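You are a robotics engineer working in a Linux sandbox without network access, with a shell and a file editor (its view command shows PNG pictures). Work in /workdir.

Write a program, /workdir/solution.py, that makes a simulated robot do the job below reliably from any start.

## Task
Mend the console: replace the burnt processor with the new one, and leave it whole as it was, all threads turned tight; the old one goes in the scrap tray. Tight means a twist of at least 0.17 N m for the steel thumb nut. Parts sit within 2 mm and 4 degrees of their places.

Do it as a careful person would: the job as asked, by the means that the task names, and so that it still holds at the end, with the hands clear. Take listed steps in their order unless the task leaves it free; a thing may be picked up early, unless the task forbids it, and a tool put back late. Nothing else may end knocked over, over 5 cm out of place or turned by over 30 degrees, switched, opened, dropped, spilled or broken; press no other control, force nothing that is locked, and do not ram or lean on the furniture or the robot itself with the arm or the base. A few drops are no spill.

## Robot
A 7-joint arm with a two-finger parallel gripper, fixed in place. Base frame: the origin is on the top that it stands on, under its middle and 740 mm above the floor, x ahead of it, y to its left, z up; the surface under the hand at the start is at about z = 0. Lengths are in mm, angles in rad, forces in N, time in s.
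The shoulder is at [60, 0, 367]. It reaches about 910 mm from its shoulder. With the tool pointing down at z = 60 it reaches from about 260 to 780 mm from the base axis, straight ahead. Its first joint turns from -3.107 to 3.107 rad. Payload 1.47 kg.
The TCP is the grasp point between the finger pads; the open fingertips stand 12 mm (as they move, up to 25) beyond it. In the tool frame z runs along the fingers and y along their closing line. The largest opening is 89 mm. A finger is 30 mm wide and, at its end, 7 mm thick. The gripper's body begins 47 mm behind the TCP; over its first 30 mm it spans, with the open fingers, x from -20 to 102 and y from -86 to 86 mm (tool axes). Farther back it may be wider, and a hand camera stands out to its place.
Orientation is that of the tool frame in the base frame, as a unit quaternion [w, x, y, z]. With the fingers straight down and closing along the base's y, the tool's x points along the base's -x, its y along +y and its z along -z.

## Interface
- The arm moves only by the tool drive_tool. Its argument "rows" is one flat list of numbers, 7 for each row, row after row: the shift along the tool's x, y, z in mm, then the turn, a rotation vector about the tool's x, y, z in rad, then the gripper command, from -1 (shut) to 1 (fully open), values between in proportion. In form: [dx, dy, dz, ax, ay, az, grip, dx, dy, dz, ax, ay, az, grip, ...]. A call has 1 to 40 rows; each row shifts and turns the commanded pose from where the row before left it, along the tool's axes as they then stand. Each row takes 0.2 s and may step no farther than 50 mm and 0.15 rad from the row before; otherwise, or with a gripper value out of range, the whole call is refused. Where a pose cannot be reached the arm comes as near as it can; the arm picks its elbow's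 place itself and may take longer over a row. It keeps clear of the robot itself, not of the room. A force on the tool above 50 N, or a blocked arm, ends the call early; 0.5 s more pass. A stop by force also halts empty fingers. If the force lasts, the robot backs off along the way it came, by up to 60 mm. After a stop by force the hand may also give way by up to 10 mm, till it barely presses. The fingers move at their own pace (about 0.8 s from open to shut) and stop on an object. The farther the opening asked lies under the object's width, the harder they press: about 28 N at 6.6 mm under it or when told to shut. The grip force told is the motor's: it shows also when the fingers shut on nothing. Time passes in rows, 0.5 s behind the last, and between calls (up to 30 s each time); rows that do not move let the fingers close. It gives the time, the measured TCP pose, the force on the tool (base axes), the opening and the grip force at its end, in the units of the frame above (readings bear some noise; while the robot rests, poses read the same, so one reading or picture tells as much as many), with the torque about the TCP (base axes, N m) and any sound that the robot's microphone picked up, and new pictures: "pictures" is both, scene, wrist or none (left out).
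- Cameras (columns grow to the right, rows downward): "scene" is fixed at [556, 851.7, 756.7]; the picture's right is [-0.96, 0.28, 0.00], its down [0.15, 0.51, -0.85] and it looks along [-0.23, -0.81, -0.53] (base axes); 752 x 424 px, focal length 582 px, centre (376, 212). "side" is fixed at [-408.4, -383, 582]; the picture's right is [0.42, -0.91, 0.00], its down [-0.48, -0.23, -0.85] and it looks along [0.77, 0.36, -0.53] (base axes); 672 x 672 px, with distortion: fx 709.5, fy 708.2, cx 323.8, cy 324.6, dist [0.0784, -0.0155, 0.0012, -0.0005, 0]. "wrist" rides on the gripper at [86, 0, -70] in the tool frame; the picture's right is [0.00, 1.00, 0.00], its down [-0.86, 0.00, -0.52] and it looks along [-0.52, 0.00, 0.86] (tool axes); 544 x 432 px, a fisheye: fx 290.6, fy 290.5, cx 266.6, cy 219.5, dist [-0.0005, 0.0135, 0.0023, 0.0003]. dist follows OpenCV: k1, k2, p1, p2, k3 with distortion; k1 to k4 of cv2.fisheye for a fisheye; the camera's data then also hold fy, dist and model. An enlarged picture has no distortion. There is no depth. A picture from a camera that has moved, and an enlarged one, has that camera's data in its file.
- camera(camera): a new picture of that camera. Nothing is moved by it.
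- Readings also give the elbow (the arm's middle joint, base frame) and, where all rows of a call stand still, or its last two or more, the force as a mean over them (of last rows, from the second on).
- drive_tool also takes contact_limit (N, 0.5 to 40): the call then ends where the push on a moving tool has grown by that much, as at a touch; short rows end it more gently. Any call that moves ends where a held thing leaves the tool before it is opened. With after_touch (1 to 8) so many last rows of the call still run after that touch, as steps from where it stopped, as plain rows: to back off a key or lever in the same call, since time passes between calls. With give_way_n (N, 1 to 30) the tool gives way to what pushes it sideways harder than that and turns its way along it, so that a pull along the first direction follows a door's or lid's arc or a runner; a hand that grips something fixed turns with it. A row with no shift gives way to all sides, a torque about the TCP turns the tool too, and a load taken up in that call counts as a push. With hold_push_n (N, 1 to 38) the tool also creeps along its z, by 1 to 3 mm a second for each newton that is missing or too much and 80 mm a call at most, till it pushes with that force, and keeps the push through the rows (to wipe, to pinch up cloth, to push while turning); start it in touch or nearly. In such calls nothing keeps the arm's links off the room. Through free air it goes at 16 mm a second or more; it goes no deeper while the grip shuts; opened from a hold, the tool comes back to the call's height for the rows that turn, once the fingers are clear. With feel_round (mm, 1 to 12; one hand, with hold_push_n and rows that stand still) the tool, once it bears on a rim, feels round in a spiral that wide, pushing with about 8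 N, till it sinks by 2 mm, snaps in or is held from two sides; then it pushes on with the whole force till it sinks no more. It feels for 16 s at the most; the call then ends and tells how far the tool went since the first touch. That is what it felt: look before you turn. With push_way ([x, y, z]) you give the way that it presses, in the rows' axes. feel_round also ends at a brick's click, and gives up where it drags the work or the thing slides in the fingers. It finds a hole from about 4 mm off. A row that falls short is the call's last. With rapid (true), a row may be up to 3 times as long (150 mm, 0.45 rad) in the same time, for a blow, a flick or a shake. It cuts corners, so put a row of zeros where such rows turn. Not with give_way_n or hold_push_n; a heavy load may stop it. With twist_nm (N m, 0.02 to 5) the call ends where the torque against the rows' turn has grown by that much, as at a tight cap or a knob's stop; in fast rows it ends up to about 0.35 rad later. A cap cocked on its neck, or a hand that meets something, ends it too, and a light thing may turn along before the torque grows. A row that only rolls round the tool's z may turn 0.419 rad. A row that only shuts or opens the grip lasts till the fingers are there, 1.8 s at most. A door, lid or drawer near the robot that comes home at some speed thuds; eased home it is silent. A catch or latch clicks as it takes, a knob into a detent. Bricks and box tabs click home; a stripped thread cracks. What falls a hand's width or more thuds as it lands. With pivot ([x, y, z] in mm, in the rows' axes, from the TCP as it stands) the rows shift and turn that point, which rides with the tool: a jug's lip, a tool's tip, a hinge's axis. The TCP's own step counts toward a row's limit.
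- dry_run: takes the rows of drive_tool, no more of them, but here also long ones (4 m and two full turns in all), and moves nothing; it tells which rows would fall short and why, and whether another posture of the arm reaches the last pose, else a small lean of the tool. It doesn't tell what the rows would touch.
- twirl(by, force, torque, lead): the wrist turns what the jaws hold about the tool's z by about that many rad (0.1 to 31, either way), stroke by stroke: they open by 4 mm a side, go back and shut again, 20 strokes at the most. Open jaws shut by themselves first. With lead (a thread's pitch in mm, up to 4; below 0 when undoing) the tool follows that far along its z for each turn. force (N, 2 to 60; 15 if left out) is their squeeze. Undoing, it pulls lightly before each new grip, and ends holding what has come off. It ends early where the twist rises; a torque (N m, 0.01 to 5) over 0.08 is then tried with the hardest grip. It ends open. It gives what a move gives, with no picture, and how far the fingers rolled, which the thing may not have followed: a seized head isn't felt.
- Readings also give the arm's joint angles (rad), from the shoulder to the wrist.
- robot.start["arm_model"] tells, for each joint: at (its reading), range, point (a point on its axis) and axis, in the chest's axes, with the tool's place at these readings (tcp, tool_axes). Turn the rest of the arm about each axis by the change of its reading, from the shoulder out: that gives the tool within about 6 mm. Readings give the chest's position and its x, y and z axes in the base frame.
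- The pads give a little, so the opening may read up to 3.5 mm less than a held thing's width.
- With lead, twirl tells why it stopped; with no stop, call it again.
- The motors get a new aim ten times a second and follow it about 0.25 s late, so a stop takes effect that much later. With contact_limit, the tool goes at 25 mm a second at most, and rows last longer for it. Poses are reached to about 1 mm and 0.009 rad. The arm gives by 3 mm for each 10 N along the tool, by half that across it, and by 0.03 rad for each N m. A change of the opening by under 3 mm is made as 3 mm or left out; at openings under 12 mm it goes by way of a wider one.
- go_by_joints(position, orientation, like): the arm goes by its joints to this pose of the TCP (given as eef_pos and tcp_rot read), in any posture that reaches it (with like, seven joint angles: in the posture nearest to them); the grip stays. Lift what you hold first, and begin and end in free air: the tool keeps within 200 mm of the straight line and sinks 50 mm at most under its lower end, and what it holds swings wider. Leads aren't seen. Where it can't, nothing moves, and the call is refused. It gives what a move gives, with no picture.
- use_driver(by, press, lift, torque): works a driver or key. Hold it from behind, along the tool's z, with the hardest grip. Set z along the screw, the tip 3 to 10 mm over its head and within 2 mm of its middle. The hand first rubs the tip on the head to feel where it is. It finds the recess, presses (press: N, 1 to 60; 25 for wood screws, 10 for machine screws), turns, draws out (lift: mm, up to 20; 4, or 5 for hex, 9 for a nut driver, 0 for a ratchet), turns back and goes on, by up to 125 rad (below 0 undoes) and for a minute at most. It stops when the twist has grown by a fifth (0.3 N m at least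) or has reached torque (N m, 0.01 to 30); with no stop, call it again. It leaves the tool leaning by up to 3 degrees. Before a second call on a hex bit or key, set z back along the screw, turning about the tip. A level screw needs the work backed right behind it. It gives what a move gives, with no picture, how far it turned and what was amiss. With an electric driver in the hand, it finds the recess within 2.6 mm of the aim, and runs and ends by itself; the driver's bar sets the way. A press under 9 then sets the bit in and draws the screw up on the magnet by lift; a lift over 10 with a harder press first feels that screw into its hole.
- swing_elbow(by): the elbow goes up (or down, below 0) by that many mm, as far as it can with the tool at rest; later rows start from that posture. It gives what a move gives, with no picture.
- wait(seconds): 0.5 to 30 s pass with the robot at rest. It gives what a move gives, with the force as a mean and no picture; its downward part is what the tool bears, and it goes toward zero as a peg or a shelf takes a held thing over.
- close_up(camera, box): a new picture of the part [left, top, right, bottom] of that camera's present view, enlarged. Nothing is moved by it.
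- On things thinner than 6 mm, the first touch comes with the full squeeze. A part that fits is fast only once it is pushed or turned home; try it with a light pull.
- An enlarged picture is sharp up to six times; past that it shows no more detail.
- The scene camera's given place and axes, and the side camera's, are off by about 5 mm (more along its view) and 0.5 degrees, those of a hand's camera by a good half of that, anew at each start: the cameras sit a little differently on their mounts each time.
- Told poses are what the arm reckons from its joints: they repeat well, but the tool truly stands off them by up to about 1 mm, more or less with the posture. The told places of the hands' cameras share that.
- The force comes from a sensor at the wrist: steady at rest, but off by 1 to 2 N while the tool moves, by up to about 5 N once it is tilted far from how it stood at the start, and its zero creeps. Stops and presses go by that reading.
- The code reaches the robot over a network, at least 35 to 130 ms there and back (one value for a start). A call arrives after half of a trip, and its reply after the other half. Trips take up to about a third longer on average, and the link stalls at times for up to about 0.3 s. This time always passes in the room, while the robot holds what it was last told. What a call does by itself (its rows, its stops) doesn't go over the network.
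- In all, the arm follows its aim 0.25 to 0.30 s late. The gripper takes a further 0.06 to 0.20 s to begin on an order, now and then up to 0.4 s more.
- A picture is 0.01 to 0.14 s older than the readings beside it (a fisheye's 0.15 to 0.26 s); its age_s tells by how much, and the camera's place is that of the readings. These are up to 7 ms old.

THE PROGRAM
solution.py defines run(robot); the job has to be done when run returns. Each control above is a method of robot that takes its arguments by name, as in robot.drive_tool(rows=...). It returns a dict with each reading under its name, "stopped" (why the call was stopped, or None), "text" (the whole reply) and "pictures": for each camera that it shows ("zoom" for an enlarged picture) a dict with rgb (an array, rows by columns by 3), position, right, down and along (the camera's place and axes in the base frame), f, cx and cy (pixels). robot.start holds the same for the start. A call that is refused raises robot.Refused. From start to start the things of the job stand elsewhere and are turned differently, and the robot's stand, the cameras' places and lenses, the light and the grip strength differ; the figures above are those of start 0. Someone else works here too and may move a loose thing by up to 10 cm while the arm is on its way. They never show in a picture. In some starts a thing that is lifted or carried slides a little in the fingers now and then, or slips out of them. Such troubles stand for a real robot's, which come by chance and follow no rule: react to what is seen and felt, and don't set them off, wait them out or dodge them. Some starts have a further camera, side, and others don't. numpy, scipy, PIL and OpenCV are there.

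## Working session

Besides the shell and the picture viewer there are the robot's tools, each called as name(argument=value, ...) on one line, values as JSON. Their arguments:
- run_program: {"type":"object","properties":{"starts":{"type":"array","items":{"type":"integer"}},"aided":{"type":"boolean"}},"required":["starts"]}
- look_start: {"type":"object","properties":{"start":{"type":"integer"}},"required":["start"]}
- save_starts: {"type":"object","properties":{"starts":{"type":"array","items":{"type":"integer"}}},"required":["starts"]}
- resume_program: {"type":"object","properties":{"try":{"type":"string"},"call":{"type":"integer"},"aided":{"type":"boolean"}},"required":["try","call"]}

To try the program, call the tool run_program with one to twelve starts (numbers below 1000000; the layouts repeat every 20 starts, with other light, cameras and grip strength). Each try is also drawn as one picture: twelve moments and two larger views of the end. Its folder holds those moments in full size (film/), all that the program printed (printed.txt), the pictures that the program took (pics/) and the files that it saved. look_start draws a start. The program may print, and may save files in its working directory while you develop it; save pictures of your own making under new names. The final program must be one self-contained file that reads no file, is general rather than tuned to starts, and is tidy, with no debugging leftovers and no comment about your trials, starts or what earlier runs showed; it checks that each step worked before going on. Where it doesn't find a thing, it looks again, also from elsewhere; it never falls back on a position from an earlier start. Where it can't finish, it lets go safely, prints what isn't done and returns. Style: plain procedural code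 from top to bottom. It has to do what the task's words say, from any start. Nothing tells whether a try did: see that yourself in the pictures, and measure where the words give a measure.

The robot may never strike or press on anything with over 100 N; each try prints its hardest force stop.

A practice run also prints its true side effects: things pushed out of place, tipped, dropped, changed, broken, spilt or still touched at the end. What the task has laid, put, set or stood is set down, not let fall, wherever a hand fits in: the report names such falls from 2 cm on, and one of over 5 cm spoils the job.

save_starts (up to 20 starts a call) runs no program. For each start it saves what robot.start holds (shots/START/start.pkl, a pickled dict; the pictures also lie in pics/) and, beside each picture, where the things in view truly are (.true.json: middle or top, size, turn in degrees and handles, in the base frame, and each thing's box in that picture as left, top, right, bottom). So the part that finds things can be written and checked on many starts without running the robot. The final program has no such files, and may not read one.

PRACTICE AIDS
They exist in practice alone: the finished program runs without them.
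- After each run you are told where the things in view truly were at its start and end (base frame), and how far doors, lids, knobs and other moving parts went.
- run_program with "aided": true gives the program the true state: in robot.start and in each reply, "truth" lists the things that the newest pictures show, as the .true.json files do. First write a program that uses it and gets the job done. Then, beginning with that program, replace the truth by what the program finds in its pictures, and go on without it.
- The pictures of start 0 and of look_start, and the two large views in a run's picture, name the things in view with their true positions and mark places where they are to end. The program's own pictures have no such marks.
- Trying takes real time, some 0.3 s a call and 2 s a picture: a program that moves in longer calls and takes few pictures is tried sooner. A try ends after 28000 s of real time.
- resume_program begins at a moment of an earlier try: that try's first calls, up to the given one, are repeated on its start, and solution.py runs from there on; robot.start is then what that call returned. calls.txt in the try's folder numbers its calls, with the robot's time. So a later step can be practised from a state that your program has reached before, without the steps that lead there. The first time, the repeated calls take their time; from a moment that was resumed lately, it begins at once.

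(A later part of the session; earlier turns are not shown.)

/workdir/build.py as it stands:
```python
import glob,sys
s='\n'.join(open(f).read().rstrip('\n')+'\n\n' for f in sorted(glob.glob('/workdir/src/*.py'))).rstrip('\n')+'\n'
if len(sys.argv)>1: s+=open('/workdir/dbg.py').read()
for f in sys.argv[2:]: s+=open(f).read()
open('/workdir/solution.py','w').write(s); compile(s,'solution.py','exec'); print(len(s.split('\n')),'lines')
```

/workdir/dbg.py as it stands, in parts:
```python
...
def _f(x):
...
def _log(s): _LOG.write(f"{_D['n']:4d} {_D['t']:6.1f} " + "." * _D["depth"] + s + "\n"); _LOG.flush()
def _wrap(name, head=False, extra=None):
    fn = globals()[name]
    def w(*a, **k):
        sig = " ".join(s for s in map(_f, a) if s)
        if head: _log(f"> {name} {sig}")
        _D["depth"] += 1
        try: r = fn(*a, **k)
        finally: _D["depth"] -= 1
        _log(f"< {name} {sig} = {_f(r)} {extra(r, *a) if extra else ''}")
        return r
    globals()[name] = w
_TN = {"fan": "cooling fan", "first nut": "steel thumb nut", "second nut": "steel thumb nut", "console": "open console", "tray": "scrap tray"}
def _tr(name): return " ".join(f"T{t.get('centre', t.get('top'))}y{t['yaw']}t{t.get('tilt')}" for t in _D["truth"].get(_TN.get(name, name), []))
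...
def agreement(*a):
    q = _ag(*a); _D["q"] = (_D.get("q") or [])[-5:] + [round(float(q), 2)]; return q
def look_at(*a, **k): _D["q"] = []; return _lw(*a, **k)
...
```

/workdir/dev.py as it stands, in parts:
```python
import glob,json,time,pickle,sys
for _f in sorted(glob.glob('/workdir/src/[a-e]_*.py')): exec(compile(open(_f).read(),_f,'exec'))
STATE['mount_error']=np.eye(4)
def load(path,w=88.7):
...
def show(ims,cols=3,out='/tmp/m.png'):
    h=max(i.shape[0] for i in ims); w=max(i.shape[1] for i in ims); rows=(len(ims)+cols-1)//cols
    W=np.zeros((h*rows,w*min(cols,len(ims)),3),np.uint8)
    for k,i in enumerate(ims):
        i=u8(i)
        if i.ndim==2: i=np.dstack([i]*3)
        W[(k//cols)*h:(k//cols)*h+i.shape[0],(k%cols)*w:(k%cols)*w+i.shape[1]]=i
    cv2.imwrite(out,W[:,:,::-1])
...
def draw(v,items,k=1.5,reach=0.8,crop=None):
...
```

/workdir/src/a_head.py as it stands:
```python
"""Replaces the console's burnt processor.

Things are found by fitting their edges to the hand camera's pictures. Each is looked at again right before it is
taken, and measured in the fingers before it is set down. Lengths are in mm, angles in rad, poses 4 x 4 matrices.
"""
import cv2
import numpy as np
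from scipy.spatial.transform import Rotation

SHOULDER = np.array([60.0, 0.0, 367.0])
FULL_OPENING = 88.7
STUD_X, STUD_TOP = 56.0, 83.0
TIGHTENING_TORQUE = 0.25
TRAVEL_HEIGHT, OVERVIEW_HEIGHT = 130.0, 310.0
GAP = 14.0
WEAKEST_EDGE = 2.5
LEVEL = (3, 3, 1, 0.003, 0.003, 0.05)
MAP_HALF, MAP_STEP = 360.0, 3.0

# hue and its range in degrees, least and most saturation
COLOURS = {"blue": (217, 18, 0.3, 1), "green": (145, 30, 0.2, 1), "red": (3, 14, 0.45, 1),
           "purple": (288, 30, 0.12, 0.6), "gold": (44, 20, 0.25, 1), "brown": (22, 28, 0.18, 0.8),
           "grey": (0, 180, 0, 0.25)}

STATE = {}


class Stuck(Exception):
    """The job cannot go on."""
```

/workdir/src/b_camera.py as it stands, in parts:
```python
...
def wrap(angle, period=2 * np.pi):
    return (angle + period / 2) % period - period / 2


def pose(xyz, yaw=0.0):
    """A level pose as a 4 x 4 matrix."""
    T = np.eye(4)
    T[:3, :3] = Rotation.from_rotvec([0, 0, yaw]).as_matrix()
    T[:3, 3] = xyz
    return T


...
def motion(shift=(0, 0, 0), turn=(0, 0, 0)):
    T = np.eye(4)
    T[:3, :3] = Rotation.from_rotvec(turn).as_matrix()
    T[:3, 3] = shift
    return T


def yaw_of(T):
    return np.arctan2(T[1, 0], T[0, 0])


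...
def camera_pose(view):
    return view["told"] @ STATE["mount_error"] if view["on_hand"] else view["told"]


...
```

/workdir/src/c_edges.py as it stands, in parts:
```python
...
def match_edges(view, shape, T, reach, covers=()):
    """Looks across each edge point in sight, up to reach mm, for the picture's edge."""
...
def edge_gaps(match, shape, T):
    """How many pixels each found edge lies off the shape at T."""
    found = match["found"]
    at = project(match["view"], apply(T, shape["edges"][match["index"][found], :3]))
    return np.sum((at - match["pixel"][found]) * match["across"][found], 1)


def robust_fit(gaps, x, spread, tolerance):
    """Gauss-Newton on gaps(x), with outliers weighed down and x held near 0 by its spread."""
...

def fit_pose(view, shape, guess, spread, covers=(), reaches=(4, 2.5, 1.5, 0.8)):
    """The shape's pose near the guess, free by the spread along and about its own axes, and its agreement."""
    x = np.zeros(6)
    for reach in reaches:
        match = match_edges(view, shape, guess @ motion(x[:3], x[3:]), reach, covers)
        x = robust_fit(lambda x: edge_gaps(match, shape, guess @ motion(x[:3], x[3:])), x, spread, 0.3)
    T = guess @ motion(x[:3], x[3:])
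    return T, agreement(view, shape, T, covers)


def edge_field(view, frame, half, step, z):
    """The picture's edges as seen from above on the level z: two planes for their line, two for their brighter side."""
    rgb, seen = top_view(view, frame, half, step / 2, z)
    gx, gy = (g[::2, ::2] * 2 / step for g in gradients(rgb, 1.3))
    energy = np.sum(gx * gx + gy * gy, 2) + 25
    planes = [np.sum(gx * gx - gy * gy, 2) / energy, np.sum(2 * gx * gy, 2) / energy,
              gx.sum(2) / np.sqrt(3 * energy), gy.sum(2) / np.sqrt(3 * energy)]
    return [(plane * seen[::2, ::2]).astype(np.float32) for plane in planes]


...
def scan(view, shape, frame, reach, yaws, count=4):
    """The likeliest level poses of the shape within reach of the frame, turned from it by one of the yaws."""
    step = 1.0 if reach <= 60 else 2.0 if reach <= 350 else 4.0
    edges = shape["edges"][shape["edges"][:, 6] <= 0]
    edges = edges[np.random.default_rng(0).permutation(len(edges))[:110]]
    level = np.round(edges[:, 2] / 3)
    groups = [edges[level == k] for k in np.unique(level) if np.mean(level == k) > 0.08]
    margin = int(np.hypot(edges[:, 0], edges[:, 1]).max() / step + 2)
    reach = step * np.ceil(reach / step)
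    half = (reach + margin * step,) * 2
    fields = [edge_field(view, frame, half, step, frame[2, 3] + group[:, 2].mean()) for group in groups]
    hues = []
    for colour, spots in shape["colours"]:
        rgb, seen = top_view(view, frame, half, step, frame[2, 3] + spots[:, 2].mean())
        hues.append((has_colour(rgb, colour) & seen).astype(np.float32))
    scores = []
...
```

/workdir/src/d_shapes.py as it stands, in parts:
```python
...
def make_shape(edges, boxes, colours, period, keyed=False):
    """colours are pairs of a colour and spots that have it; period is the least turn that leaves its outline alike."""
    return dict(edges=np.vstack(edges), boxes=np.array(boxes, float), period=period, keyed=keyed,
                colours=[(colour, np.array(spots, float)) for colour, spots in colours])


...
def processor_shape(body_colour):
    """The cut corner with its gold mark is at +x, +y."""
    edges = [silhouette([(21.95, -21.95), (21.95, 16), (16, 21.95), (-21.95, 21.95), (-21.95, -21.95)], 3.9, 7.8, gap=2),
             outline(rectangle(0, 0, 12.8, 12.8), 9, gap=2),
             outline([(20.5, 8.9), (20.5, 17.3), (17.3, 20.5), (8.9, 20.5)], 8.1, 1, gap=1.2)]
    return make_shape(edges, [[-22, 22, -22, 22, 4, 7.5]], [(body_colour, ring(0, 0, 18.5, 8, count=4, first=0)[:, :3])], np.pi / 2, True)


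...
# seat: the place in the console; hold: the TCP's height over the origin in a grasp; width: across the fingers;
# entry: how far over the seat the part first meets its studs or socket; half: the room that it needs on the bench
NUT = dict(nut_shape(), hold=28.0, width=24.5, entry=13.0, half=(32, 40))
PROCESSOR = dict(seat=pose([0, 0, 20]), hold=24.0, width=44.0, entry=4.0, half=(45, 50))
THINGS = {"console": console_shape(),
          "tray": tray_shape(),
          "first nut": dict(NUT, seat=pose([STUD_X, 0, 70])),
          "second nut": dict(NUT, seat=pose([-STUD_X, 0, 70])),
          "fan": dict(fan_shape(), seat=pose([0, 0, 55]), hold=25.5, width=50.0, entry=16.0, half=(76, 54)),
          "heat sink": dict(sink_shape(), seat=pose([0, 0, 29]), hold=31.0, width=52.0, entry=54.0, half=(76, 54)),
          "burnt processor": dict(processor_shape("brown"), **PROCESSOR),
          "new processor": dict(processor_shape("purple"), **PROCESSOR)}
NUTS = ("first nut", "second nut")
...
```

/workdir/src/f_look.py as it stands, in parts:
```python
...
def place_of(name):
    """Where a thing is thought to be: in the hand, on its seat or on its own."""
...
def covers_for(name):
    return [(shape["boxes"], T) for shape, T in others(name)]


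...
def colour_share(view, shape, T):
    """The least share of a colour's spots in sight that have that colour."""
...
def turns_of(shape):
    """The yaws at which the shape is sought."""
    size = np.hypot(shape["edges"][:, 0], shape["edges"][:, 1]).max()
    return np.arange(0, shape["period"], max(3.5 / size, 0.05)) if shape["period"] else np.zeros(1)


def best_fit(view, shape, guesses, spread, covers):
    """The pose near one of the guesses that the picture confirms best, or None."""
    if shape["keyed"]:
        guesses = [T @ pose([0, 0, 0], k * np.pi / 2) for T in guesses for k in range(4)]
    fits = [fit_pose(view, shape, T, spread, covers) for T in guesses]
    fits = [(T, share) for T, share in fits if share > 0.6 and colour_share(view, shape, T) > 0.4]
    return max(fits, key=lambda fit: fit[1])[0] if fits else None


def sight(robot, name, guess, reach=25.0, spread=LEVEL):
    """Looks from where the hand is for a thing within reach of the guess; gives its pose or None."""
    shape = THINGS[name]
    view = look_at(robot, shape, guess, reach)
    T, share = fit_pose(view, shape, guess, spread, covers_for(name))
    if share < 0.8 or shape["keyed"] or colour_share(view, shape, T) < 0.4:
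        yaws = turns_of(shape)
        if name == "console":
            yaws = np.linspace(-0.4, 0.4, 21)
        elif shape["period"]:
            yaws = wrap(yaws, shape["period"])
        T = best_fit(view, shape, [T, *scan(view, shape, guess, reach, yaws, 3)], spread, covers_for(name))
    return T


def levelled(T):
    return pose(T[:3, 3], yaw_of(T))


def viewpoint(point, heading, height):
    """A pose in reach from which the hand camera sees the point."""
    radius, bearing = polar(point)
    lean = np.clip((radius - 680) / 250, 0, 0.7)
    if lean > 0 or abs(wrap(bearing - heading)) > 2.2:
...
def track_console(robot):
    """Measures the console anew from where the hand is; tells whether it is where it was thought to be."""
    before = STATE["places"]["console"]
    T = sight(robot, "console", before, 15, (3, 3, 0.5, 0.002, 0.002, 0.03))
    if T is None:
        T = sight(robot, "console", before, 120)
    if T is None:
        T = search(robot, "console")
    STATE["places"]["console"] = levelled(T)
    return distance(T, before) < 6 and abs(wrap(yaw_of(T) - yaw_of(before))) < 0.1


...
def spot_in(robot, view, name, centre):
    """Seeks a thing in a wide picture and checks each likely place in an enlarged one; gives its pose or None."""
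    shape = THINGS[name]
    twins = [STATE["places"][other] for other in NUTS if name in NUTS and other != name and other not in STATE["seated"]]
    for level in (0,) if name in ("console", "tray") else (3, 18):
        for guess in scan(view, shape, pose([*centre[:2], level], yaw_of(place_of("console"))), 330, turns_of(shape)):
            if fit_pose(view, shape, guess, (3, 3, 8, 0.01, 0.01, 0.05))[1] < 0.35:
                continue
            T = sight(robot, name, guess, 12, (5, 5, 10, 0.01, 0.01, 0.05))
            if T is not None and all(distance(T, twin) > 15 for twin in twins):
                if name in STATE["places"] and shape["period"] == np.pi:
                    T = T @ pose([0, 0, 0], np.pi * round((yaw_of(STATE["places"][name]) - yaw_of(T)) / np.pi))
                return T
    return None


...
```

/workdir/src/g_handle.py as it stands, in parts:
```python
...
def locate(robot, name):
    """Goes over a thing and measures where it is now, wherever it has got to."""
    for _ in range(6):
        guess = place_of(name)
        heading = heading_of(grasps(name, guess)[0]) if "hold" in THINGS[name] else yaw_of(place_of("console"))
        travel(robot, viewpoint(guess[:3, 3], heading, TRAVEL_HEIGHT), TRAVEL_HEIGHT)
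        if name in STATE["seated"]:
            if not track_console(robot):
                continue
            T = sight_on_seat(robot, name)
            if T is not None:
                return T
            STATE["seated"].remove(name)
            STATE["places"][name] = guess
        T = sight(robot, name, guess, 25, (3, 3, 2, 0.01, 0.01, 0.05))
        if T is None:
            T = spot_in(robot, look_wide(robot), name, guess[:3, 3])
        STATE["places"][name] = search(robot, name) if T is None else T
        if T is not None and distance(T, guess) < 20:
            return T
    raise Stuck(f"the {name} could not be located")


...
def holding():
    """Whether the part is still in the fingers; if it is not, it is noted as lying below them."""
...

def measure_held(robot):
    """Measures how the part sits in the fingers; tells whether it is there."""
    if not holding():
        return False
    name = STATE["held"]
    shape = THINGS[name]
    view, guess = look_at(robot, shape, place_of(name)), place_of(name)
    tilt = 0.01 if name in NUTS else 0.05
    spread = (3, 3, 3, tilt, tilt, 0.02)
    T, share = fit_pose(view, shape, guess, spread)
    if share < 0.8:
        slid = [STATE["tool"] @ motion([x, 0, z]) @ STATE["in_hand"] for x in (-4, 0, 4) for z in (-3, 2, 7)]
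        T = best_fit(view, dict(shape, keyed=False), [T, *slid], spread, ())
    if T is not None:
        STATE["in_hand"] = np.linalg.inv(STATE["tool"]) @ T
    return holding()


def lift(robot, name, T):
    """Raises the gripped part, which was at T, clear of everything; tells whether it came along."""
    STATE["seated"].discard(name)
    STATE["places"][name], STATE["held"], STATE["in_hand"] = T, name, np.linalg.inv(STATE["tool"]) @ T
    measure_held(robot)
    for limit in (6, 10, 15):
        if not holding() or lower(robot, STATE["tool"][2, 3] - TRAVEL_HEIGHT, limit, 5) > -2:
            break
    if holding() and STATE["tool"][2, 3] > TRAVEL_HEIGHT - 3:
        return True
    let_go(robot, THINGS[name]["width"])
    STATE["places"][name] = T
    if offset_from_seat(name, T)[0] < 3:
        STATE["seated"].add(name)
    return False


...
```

```bash
cd /workdir && cut -c1-420 runs/008_start0/log.txt; for s in 5 6 8 9 18; do echo "== $s"; grep -v "sight\|survey\|find_console$\|> cal\|dry_run\|{'\|withdraw\|take_off" runs/008_start$s/log.txt | cut -c1-230; done; cat > t3.py <<'E'
exec(open('dev.py').read())
show([cv2.resize(cv2.imread(f'runs/008_start{s}/bench.png'),None,fx=1.5,fy=1.5) for s in (0,5,6,8,9,18)],3)
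E
python3 t3.py
```

```text
   0    0.0 > find_console 
   3   15.9 < find_console  = P(319.5,-138.6,0.0 y44.8 t0.0) 
   3   15.9 > calibrate 
  15   36.0 < calibrate  = None [-1.43 -2.46 -1.26] [-1.   2.4 -0.9] P(320.9,-136.4,0.0 y44.9 t0.0) T[321.0, -137.0, 62.0]y-135.0t0
  15   36.0 > survey 
  20   43.5 ..< sight new processor P(379.1,88.4,3.0 y44.9 t0.0) 12 [5 5 10 0.01 0.01 0.05] = P(379.8,87.3,7.1 y44.7 t0.3) q[0.26, 0.29, 0.97, 0.75, 0.74, 0.76]
  20   43.5 .< spot_in new processor [413.0, 40.3, 0.0] = P(379.8,87.3,7.1 y44.7 t0.3) 
  22   46.3 ..< sight tray P(401.5,-120.9,0.0 y133.4 t0.0) 12 [5 5 10 0.01 0.01 0.05] = None q[0.63, 0.63, 0.63, 0.58, 0.32]
  24   47.8 ..< sight tray P(374.7,-94.0,0.0 y48.2 t0.0) 12 [5 5 10 0.01 0.01 0.05] = None q[0.5, 0.49, 0.46, 0.37, 0.52]
  26   49.3 ..< sight tray P(354.9,-74.2,0.0 y133.4 t0.0) 12 [5 5 10 0.01 0.01 0.05] = None q[0.43, 0.43, 0.43, 0.53, 0.4]
  26   49.3 .< spot_in tray [413.0, 40.3, 0.0] = None 
  31   57.0 ..< sight tray P(135.5,-307.3,0.0 y48.2 t0.0) 12 [5 5 10 0.01 0.01 0.05] = P(136.4,-308.5,-0.9 y47.1 t0.0) q[1.0]
  31   57.0 .< spot_in tray [193.6, -178.7, 0.0] = P(136.4,-308.5,-0.9 y47.1 t0.0) 
  34   62.7 < survey  = None 
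  35   62.7 ! dry_run {} None wNone FNone j[0 0] would fall short: row 2 (row 2: the arm is stretched; short by 439.0 mm and 0.0 rad; no clear posture reaches the last pose from here)
  35   62.7 {'stopped': None, 'text': 'would fall short: row 2 (row 2: the arm is stretched; short by 439.0 mm and 0.0 rad; no clear posture reaches the last pose from here)', 'would fall short': 'row 2 (row 2: the arm is stretched; short by 439.0 mm and 0.0 rad; no clear posture reaches the last pose from here)', 'pictures': {}}
  36   62.7 ! dry_run {} None wNone FNone j[0 0] every row is in reach
  36   62.7 {'stopped': None, 'text': 'every row is in reach', 'every row is in reach': '', 'pictures': {}}
  36   62.7 > withdraw 
  36   62.7 < withdraw  = None 
== 5
   0    0.0 > find_console 
   2   14.2 .! go_by_joints {} [328.6, -137.8, 349.7] w88.9 F[0.0, -0.1, 0.1] j[-0.1 -1.2] 
   4   15.3 < find_console  = P(320.3,-136.1,0.0 y45.3 t0.0) 
  16   35.7 < calibrate  = None [ 0.26 -0.48  2.22] [-2.2  2.7  0.5] P(320.4,-138.2,0.0 y45.3 t0.0) T[321.0, -137.0, 62.0]y-135.0t0
  21   43.3 .< spot_in new processor [411.3, 39.1, 0.0] = P(378.2,84.9,7.0 y45.1 t0.5) 
  27   49.2 .< spot_in tray [411.3, 39.1, 0.0] = None 
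  32   56.9 .< spot_in tray [193.3, -181.3, 0.0] = P(135.9,-255.7,-1.1 y131.0 t0.1) 
== 6
   0    0.0 > find_console 
   3   17.1 < find_console  = P(673.3,218.2,0.0 y45.1 t0.0) 
  15   38.8 < calibrate  = None [ 0.09 -0.9  -1.05] [-5.4  5.9 -1.2] P(674.8,215.8,0.0 y45.3 t0.0) T[675.0, 216.0, 62.0]y-135.0t0
  20   46.6 .< spot_in new processor [765.7, 393.1, 0.0] = P(734.0,441.1,0.8 y45.4 t0.5) 
  24   50.9 .< spot_in tray [765.7, 393.1, 0.0] = None 
  29   57.4 .< spot_in tray [547.7, 172.7, 0.0] = P(452.7,106.5,-1.0 y49.8 t0.1) 
== 8
   0    0.0 > find_console 
   3   16.5 < find_console  = P(248.3,-140.3,0.0 y44.8 t0.0) 
  15   34.7 < calibrate  = None [ 0.98 -1.38 -4.04] [ 0.1 -6.6  0.2] P(249.7,-136.8,0.0 y44.6 t0.0) T[250.0, -137.0, 62.0]y-135.0t0
  20   43.0 .< spot_in new processor [342.9, 39.3, 0.0] = P(308.3,86.9,6.6 y44.6 t0.3) 
  26   48.7 .< spot_in tray [342.9, 39.3, 0.0] = None 
  31   57.4 .< spot_in tray [122.1, -178.2, 0.0] = P(97.4,-274.4,-0.8 y106.3 t0.1) 
== 9
   0    0.0 > find_console 
   3   14.1 < find_console  = P(676.8,218.6,0.0 y44.9 t0.0) 
  15   34.5 < calibrate  = None [3.36 0.18 1.59] [-3.3 -4.8 -4.1] P(676.0,216.3,0.0 y44.9 t0.0) T[675.0, 216.0, 62.0]y-135.0t0
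  20   41.9 .< spot_in new processor [768.1, 392.9, 0.0] = P(735.8,441.8,3.0 y44.6 t0.2) 
  20   41.9 .< spot_in tray [768.1, 392.9, 0.0] = None 
  25   49.3 .< spot_in tray [548.7, 174.0, 0.0] = P(465.9,106.1,-1.1 y58.3 t0.0) 
== 18
   0    0.0 > find_console 
   3   17.6 < find_console  = P(274.9,84.0,0.0 y89.8 t0.0) 
  15   38.8 < calibrate  = None [ 1.48  4.62 -0.22] [-0.3 -6.4  2.3] P(274.7,80.3,0.0 y89.6 t0.0) T[274.0, 80.0, 62.0]y-90.0t0
  20   46.8 .< spot_in new processor [216.0, 270.7, 0.0] = P(158.7,280.0,7.2 y89.4 t0.4) 
  26   52.8 .< spot_in tray [216.0, 270.7, 0.0] = None 
  31   61.4 .< spot_in tray [213.8, -39.3, 0.0] = P(317.7,-166.1,-0.7 y176.0 t0.1) 
```

View /tmp/m.png

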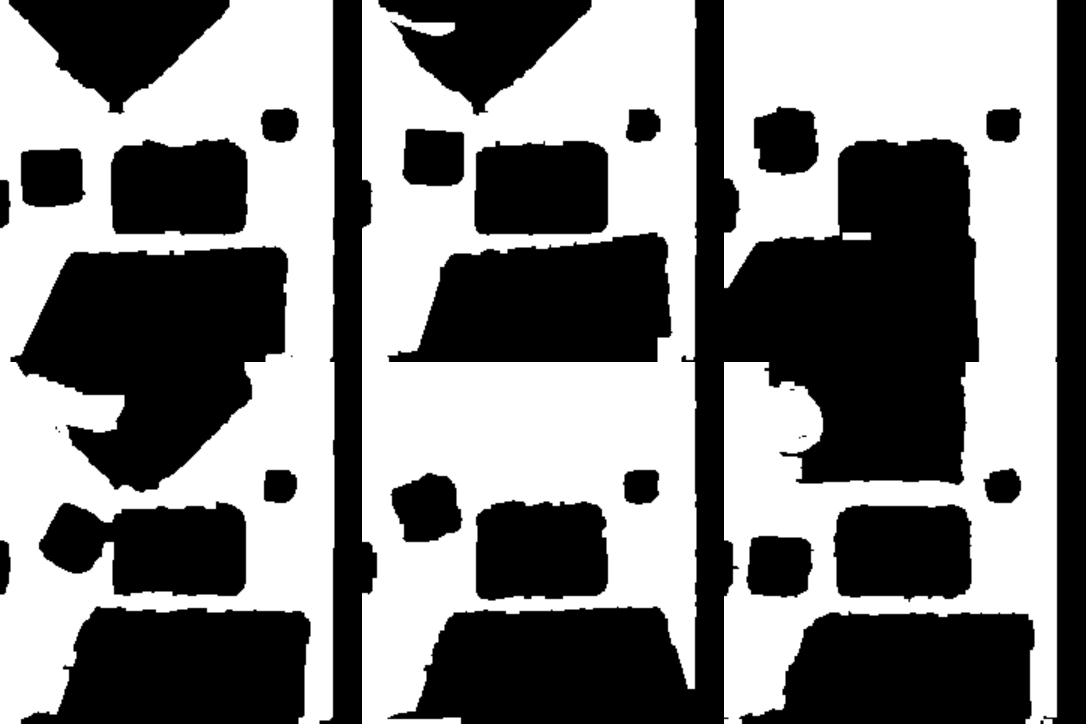

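```bash
cd /workdir && sed -i "s#src/\[a-e\]_#src/[a-h]_#" dev.py && ls runs/008_start6/pics | grep png | tr '\n' ' '; cat > t3.py <<'E'
exec(open('dev.py').read())
ims=[]
for s,n,me,g in ((6,20,[0.09,-0.9,-1.05,-5.4,5.9,-1.2],(734,441)),(0,20,[-1.43,-2.46,-1.26,-1,2.4,-.9],(380,87))):
    STATE['mount_error']=motion(me[:3],np.array(me[3:])/1000)
    fs=sorted(glob.glob(f'runs/008_start{s}/pics/*_zoom.png')); v=load([f for f in fs if abs(int(f.split('/')[-1][:3])-n)<=1][0]); sh=THINGS['new processor']
    print(v['f'],v['position'],v['cx'],v['cy'])
    for z in (0,10,20):
        T,q=fit_pose(v,sh,pose([*g,z],np.pi/4),(5,5,10,.01,.01,.05)); print(T[:3,3].round(2),q)
    ims.append(draw(v,[(sh,T)],1.5))
show(ims,2)
E
python3 t3.py
```

```text
000_scene.png 000_side.png 000_wrist.png 004_zoom.png 008_zoom.png 012_zoom.png 016_zoom.png 019_zoom.png 024_wrist.png 026_zoom.png 028_zoom.png 031_zoom.png 034_wrist.png 037_zoom.png 040_wrist.png 419.4 [733.8 279.4 230.1] 227.6 415.2
[734. 441.   0.] 0.0
[734. 441.  10.] 0.0
[734. 441.  20.] 0.0
417.7 [380.6 -76.4 229.2] 235.9 414.5
[380.  87.   0.] 0.0
[380.  87.  10.] 0.0
[380.  87.  20.] 0.0
```

View /tmp/m.png

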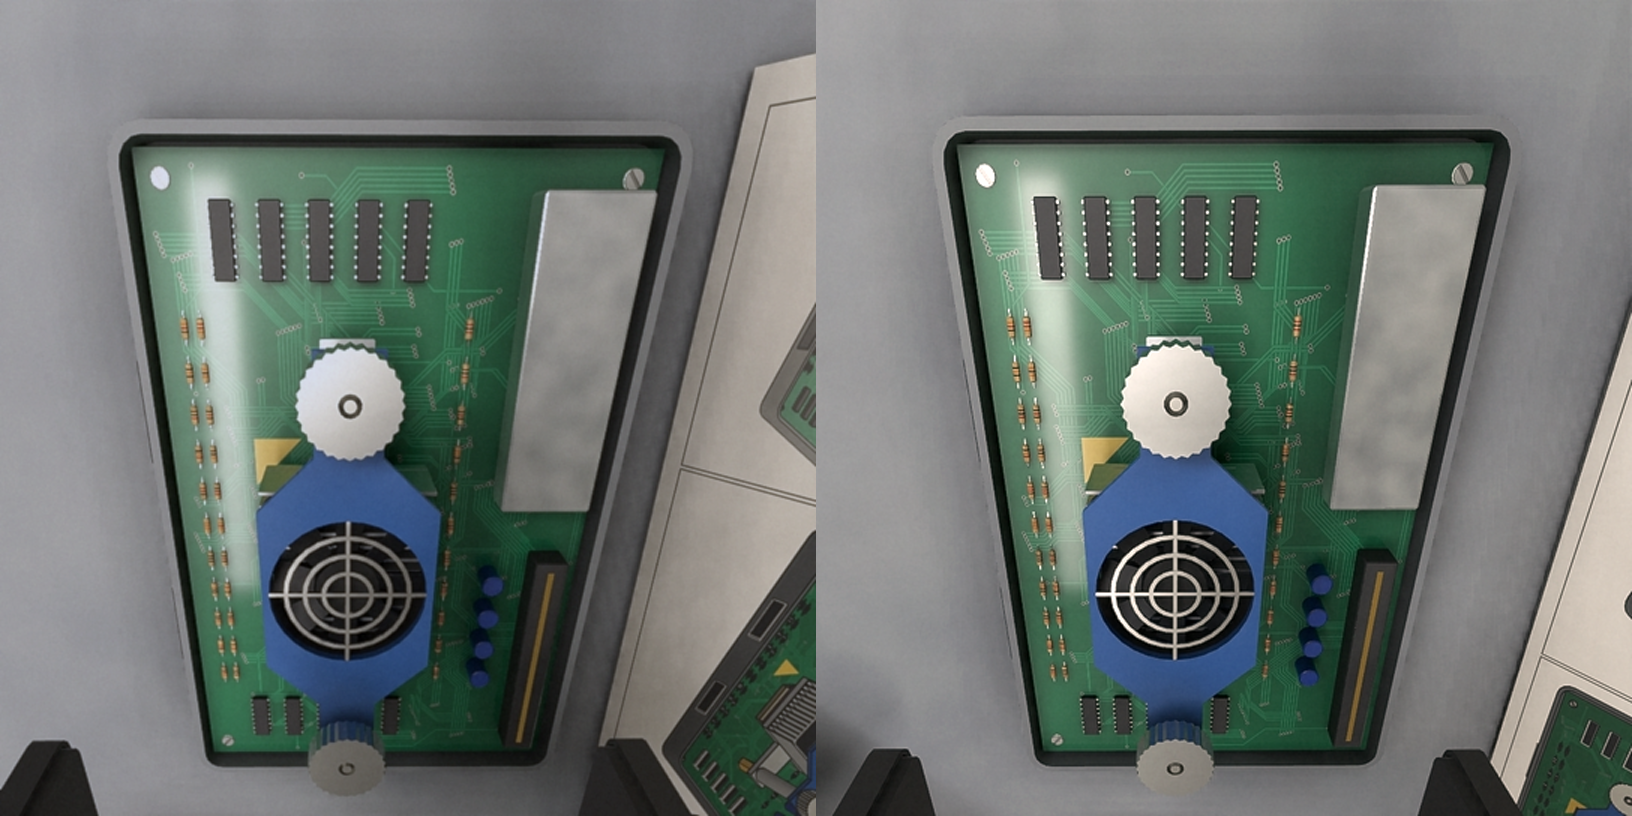

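```bash
cd /workdir && sed -i 's/v=load(\[f for f in fs if abs(int(f.split(.\/.)\[-1\]\[:3\])-n)<=1\]\[0\])/v=load(fs[5])/; s/T)\],1.5)/T)],1.2)/' t3.py && python3 t3.py
```

```text
1602.1 [697.9 355.2 413.6] 514.1 640.4
[733.98 441.08   0.78] 0.8129496402877698
[733.97 441.06   0.86] 0.8201438848920863
[733.96 441.03   1.05] 0.8201438848920863
1465.2 [474.4 102.4 379.8] 536.6 811.5
[379.78  87.28   7.1 ] 0.975
[379.8   87.28   7.18] 0.975
[379.83  87.29   7.25] 0.9625
```

View /tmp/m.png

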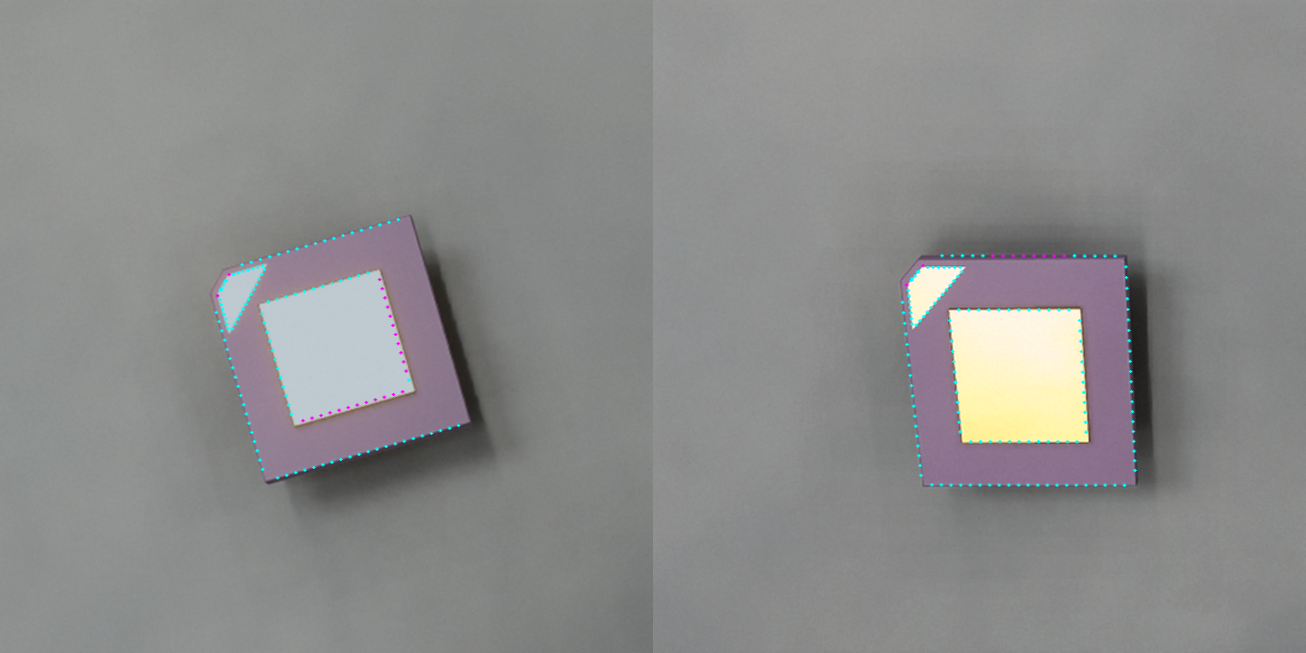

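```bash
cd /workdir && python3 - <<'E'
def sub(f,a,b,n=1):
    s=open(f).read(); assert s.count(a)>=1,(f,a); open(f,'w').write(s.replace(a,b))
s=open('src/c_edges.py').read(); a=s.index('def fit_pose'); b=s.index('def edge_field')
s=s[:a]+'''def fit_pose(view, shape, guess, spread, covers=(), reaches=(4, 2.5, 1.5, 0.8)):
    """The shape's pose near the guess, free by the spread along and about its own axes, and its agreement.

    Blur and bevels make a thing look a little larger or smaller, so its size is left slightly free as well.
    """
    def sized(x):
        return guess @ motion(x[:3], x[3:6]) @ np.diag([1 + x[6], 1 + x[6], 1, 1])

    x = np.zeros(7)
    for reach in reaches:
        match = match_edges(view, shape, sized(x), reach, covers)
        x = robust_fit(lambda x: edge_gaps(match, shape, sized(x)), x, (*spread, 0.15 / shape["radius"]), 0.3)
    return guess @ motion(x[:3], x[3:6]), agreement(view, shape, sized(x), covers)


'''+s[b:]
s=s.replace('margin = int(np.hypot(edges[:, 0], edges[:, 1]).max() / step + 2)','margin = int(shape["radius"] / step + 2)')
open('src/c_edges.py','w').write(s)
sub('src/d_shapes.py','''    return dict(edges=np.vstack(edges), boxes=np.array(boxes, float), period=period, keyed=keyed,
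''','''    edges = np.vstack(edges)
    return dict(edges=edges, boxes=np.array(boxes, float), period=period, keyed=keyed, levels=(0,),
                radius=np.hypot(edges[:, 0], edges[:, 1]).max(),
''')
sub('src/d_shapes.py','[[-22, 22, -22, 22, 4, 7.5]]','[[-21, 21, -21, 21, 4, 7.5]]')
sub('src/d_shapes.py','processor_shape("brown"), **PROCESSOR','processor_shape("brown"), levels=(0, 4), **PROCESSOR')
sub('src/d_shapes.py','processor_shape("purple"), **PROCESSOR','processor_shape("purple"), levels=(0, 10), **PROCESSOR')
sub('src/d_shapes.py','half: the room that it needs on the bench','half: the room that it needs on the bench;\n# levels: the heights at which it may rest (bench, tray floor, foam pad)')
sub('src/f_look.py','''    size = np.hypot(shape["edges"][:, 0], shape["edges"][:, 1]).max()
    return np.arange(0, shape["period"], max(3.5 / size, 0.05))''','''    return np.arange(0, shape["period"], max(3.5 / shape["radius"], 0.05))''')
s=open('src/f_look.py').read(); a=s.index('def best_fit'); b=s.index('def levelled')
s=s[:a]+'''def best_fit(view, shape, guesses, spread, covers):
    """The pose near one of the guesses that the picture confirms best, or None."""
    fits = [fit_pose(view, shape, T, spread, covers) for T in guesses]
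    fits = [(T, share) for T, share in fits if share > 0.6 and colour_share(view, shape, T) > 0.4]
    return max(fits, key=lambda fit: fit[1])[0] if fits else None


def at_rest(view, shape, T, covers):
    """The pose made exact by the level that the thing lies on, where the picture bears that out."""
    ray = T[:3, 3] - camera_pose(view)[:3, 3]
    drop = min((level - T[2, 3] for level in shape["levels"]), key=abs)
    if abs(drop) > 0.03 * abs(ray[2]):
        return T
    guess = pose(T[:3, 3] + ray * drop / ray[2], yaw_of(T))
    flat, share = fit_pose(view, shape, guess, (2, 2, 0.05, 0.001, 0.001, 0.03), covers, (2, 1.5, 0.8))
    return flat if share > agreement(view, shape, T, covers) - 0.15 else T


def sight(robot, name, guess, reach, spread=LOOSE):
    """Looks from where the hand is for a thing within reach of the guess; gives its pose or None."""
    shape, covers = THINGS[name], covers_for(name)
    view = look_at(robot, shape, guess, reach)
    T, share = fit_pose(view, shape, guess, spread, covers)
    if share < 0.8 or shape["keyed"] or colour_share(view, shape, T) < 0.4:
        yaws = np.linspace(-0.4, 0.4, 21) if name == "console" else wrap(turns_of(shape), shape["period"] or 1)
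        guesses = [T, *scan(view, shape, guess, reach, yaws, 3)]
        quarters = range(4 if shape["keyed"] else 1)
        T = best_fit(view, shape, [T @ pose([0, 0, 0], k * np.pi / 2) for T in guesses for k in quarters], spread, covers)
    return T if T is None or name == "console" else at_rest(view, shape, T, covers)


'''+s[b:]
s=s.replace('T = sight(robot, "console", before, 120)','T = sight(robot, "console", before, 120, (3, 3, 1, 0.003, 0.003, 0.05))')
s=s.replace('''            if fit_pose(view, shape, guess, (3, 3, 8, 0.01, 0.01, 0.05))[1] < 0.35:
                continue
            T = sight(robot, name, guess, 12, (5, 5, 10, 0.01, 0.01, 0.05))''','''            if colour_share(view, shape, guess) < 0.3 or fit_pose(view, shape, guess, LOOSE)[1] < 0.35:
                continue
            T = sight(robot, name, guess, 12)''')
open('src/f_look.py','w').write(s)
sub('src/a_head.py','LEVEL = (3, 3, 1, 0.003, 0.003, 0.05)','LOOSE = (5, 5, 8, 0.01, 0.01, 0.05)')
sub('src/g_handle.py','T = sight(robot, name, guess, 25, (3, 3, 2, 0.01, 0.01, 0.05))','T = sight(robot, name, guess, 25)')
s=open('src/g_handle.py').read(); a=s.index('def measure_held'); b=s.index('def lift')
s=s[:a]+'''def measure_held(robot, spread=(0.3, 0.3, 3)):
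    """Measures how the part sits in the fingers, in which it may have slid down; tells whether it is there."""
    if not holding():
        return False
    name = STATE["held"]
    shape = THINGS[name]
    view, guess = look_at(robot, shape, place_of(name)), STATE["tool"] @ STATE["as_gripped"]
    tilt = 0.005 if name in NUTS else 0.03
    T, share = fit_pose(view, shape, guess, (*spread, tilt, tilt, 0.02))
    if share < 0.8:
        slid = [pose([0, 0, -down]) @ STATE["tool"] @ motion([x, 0, 0]) @ STATE["as_gripped"]
                for x in (0, -4, 4) for down in (-3, 2, 6)]
        T = best_fit(view, shape, [T, *slid], (2, 2, 3, tilt, tilt, 0.02), ())
    if T is not None:
        STATE["in_hand"] = np.linalg.inv(STATE["tool"]) @ T
    return holding()


'''+s[b:]
s=s.replace('''    STATE["places"][name], STATE["held"], STATE["in_hand"] = T, name, np.linalg.inv(STATE["tool"]) @ T
    measure_held(robot)
''','''    STATE["places"][name], STATE["held"] = T, name
    STATE["in_hand"] = STATE["as_gripped"] = np.linalg.inv(STATE["tool"]) @ T
    measure_held(robot, (2, 2, 0.2))
    STATE["as_gripped"] = STATE["in_hand"]
''')
open('src/g_handle.py','w').write(s)
sub('dbg.py','''        _log(f"< {name} {sig} = {_f(r)} {extra(r, *a) if extra else ''}")
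        return r
''','''        _log(f"< {name} {sig} = {_f(r)} {extra(r, *a) if extra else ''}")
        return r
    w.__name__ = name
''')
sub('dbg.py','''    def w(*a, **k):
        sig = " ".join(s for s in map(_f, a) if s)''','''    def w(*a, **k):
        sig = " ".join(s for s in map(_f, a[:3]) if s)''')
E
python3 build.py debug
```

```text
1293 lines
```

run_program(starts=[0,6,8,18], aided=true)

```text
start 0: the program ran to its end; ended at 623 s after 207 calls; force stops 0; side effects: none; picture: runs/009_start0/film.png
truly, at the start (base frame, mm): new processor middle [380.0, 86.0, 15.0], turned -135.0 degrees; heat sink middle [321.0, -137.0, 47.0], turned -135.0 degrees; cooling fan middle [321.0, -137.0, 62.0], turned -135.0 degrees; steel thumb nut middle [361.0, -98.0, 76.0], turned -135.0 degrees; steel thumb nut middle [281.0, -177.0, 76.0], turned -135.0 degrees; scrap tray top [137.0, -309.0, 4.0], turned 47.0 degrees; leaflet middle [489.0, -317.0, 133.0], turned -133.0 degrees; open console middle [331.0, -147.0, 42.0], turned -135.0 degrees
truly, at the end (base frame, mm): new processor middle [380.0, 86.0, 15.0], turned -135.0 degrees; heat sink middle [320.0, -137.0, 48.0], turned -135.0 degrees; cooling fan middle [290.0, 188.0, 8.0], turned -135.0 degrees; steel thumb nut middle [441.0, -17.0, 7.0], turned -121.0 degrees; steel thumb nut middle [487.0, -61.0, 7.0], turned -175.0 degrees; scrap tray top [137.0, -309.0, 4.0], turned 47.0 degrees; open console middle [330.0, -147.0, 42.0], turned -135.0 degrees; leaflet middle [489.0, -317.0, 133.0], turned -133.0 degrees; scrap tray middle [137.0, -309.0, 11.0], turned -133.0 degrees; memory card middle [97.0, -424.0, 37.0], turned -135.0 degrees; red plug middle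 [614.0, 94.0, 6.0], turned 45.0 degrees
Stopped: there was no free place for the heat sink. Not done: take off heat sink, scrap burnt processor, put on new processor, put on heat sink, put on fan, screw on first nut, screw on second nut, tighten first nut, scrap burnt processor
t 623.0 calls 207

start 6: the program ran to its end; ended at 1504 s after 630 calls; force stops 0; side effects: none; picture: runs/009_start6/film.png
truly, at the start (base frame, mm): new processor middle [734.0, 440.0, 15.0], turned -135.0 degrees; heat sink middle [675.0, 216.0, 47.0], turned -135.0 degrees; cooling fan middle [675.0, 216.0, 62.0], turned -135.0 degrees; steel thumb nut middle [714.0, 256.0, 76.0], turned -135.0 degrees; steel thumb nut middle [635.0, 177.0, 76.0], turned -135.0 degrees; scrap tray top [453.0, 108.0, 4.0], turned 49.0 degrees; sound card middle [418.0, -102.0, 37.0], turned -135.0 degrees; memory card middle [450.0, -70.0, 37.0], turned -135.0 degrees; processor card middle [387.0, -134.0, 37.0], turned -135.0 degrees; leaflet middle [401.0, -415.0, 133.0], turned -135.0 degrees; video card middle [302.0, -35.0, 37.0], turned -135.0 degrees; leaflet middle [773.0, 9.0, 133.0], turned -133.0 degrees; scrap tray middle [453.0, 108.0, 11.0], turned -131.0 degrees; guide comb middle [179.0, -179.0, 18.0], turned -135.0 degrees; guide comb middle [147.0, -147.0, 18.0], turned -135.0 degrees
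truly, at the end (base frame, mm): new processor middle [674.0, 216.0, 24.0], turned -135.0 degrees; heat sink middle [674.0, 217.0, 48.0], turned -135.0 degrees; cooling fan middle [674.0, 217.0, 62.0], turned -135.0 degrees; steel thumb nut middle [713.0, 256.0, 76.0], turned 149.0 degrees; steel thumb nut middle [634.0, 176.0, 77.0], turned -40.0 degrees; burnt processor middle [452.0, 109.0, 9.0], turned -131.0 degrees; scrap tray top [453.0, 108.0, 4.0], turned 49.0 degrees; scrap tray middle [453.0, 108.0, 11.0], turned -131.0 degrees; memory card middle [450.0, -70.0, 37.0], turned -135.0 degrees; video card middle [302.0, -35.0, 37.0], turned -135.0 degrees; sound card middle [418.0, -102.0, 37.0], turned -135.0 degrees; processor card middle [387.0, -134.0, 37.0], turned -135.0 degrees; open console middle [684.0, 206.0, 42.0], turned -135.0 degrees; leaflet middle [773.0, 9.0, 133.0], turned -133.0 degrees
The console is mended, and the burnt processor is in the scrap tray.
t 1503.5 calls 630

start 8: the program ran to its end; ended at 625 s after 195 calls; force stops 0; side effects: none; picture: runs/009_start8/film.png
truly, at the start (base frame, mm): new processor middle [310.0, 86.0, 15.0], turned -135.0 degrees; heat sink middle [250.0, -137.0, 47.0], turned -135.0 degrees; cooling fan middle [250.0, -137.0, 62.0], turned -135.0 degrees; steel thumb nut middle [290.0, -98.0, 76.0], turned -135.0 degrees; steel thumb nut middle [211.0, -177.0, 76.0], turned -135.0 degrees; scrap tray top [99.0, -274.0, 4.0], turned 17.0 degrees; leaflet middle [445.0, -283.0, 133.0], turned -136.0 degrees; open console middle [260.0, -147.0, 42.0], turned -135.0 degrees
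truly, at the end (base frame, mm): new processor middle [310.0, 86.0, 15.0], turned -135.0 degrees; heat sink middle [250.0, -136.0, 48.0], turned -135.0 degrees; cooling fan middle [192.0, 239.0, 8.0], turned -135.0 degrees; steel thumb nut middle [345.0, -4.0, 7.0], turned 130.0 degrees; steel thumb nut middle [394.0, -43.0, 7.0], turned -98.0 degrees; scrap tray top [99.0, -274.0, 4.0], turned 17.0 degrees; red patch lead middle [479.0, 183.0, 3.0]; blue patch lead middle [528.0, 233.0, 3.0]; red plug middle [544.0, 94.0, 6.0], turned 45.0 degrees
Stopped: there was no free place for the fan. Not done: take off fan, take off heat sink, scrap burnt processor, put on new processor, put on heat sink, put on fan, screw on first nut, screw on second nut, tighten first nut, scrap burnt processor
t 624.6 calls 195

start 18: the program ran to its end; ended at 637 s after 191 calls; force stops 0; side effects: none; picture: runs/009_start18/film.png
truly, at the start (base frame, mm): new processor middle [158.0, 280.0, 15.0], turned -90.0 degrees; heat sink middle [274.0, 80.0, 47.0], turned -90.0 degrees; cooling fan middle [274.0, 80.0, 62.0], turned -90.0 degrees; steel thumb nut middle [274.0, 136.0, 76.0], turned -90.0 degrees; steel thumb nut middle [274.0, 24.0, 76.0], turned -90.0 degrees; scrap tray top [318.0, -165.0, 4.0], turned 86.0 degrees; scrap tray middle [318.0, -165.0, 11.0], turned -94.0 degrees; memory card middle [318.0, -281.0, 37.0], turned -90.0 degrees; leaflet middle [524.0, 117.0, 133.0], turned -90.0 degrees; sound card middle [318.0, -326.0, 37.0], turned -90.0 degrees; processor card middle [318.0, -371.0, 37.0], turned -90.0 degrees; open console middle [288.0, 80.0, 42.0], turned -90.0 degrees; video card middle [188.0, -361.0, 37.0],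 turned -90.0 degrees
truly, at the end (base frame, mm): new processor middle [158.0, 280.0, 15.0], turned -90.0 degrees; heat sink middle [273.0, 80.0, 48.0], turned -90.0 degrees; cooling fan middle [-24.0, 286.0, 8.0], turned -90.0 degrees; steel thumb nut middle [274.0, 250.0, 7.0], turned -70.0 degrees; steel thumb nut middle [335.0, 254.0, 7.0], turned -26.0 degrees; scrap tray top [318.0, -165.0, 4.0], turned 86.0 degrees; red patch lead middle [209.0, 468.0, 3.0]; blue patch lead middle [208.0, 538.0, 3.0]; red plug middle [318.0, 451.0, 6.0], turned 90.0 degrees; open console middle [287.0, 80.0, 42.0], turned -90.0 degrees
Stopped: there was no free place for the fan. Not done: take off fan, take off heat sink, scrap burnt processor, put on new processor, put on heat sink, put on fan, screw on first nut, screw on second nut, tighten first nut, scrap burnt processor
t 637.3 calls 191
```

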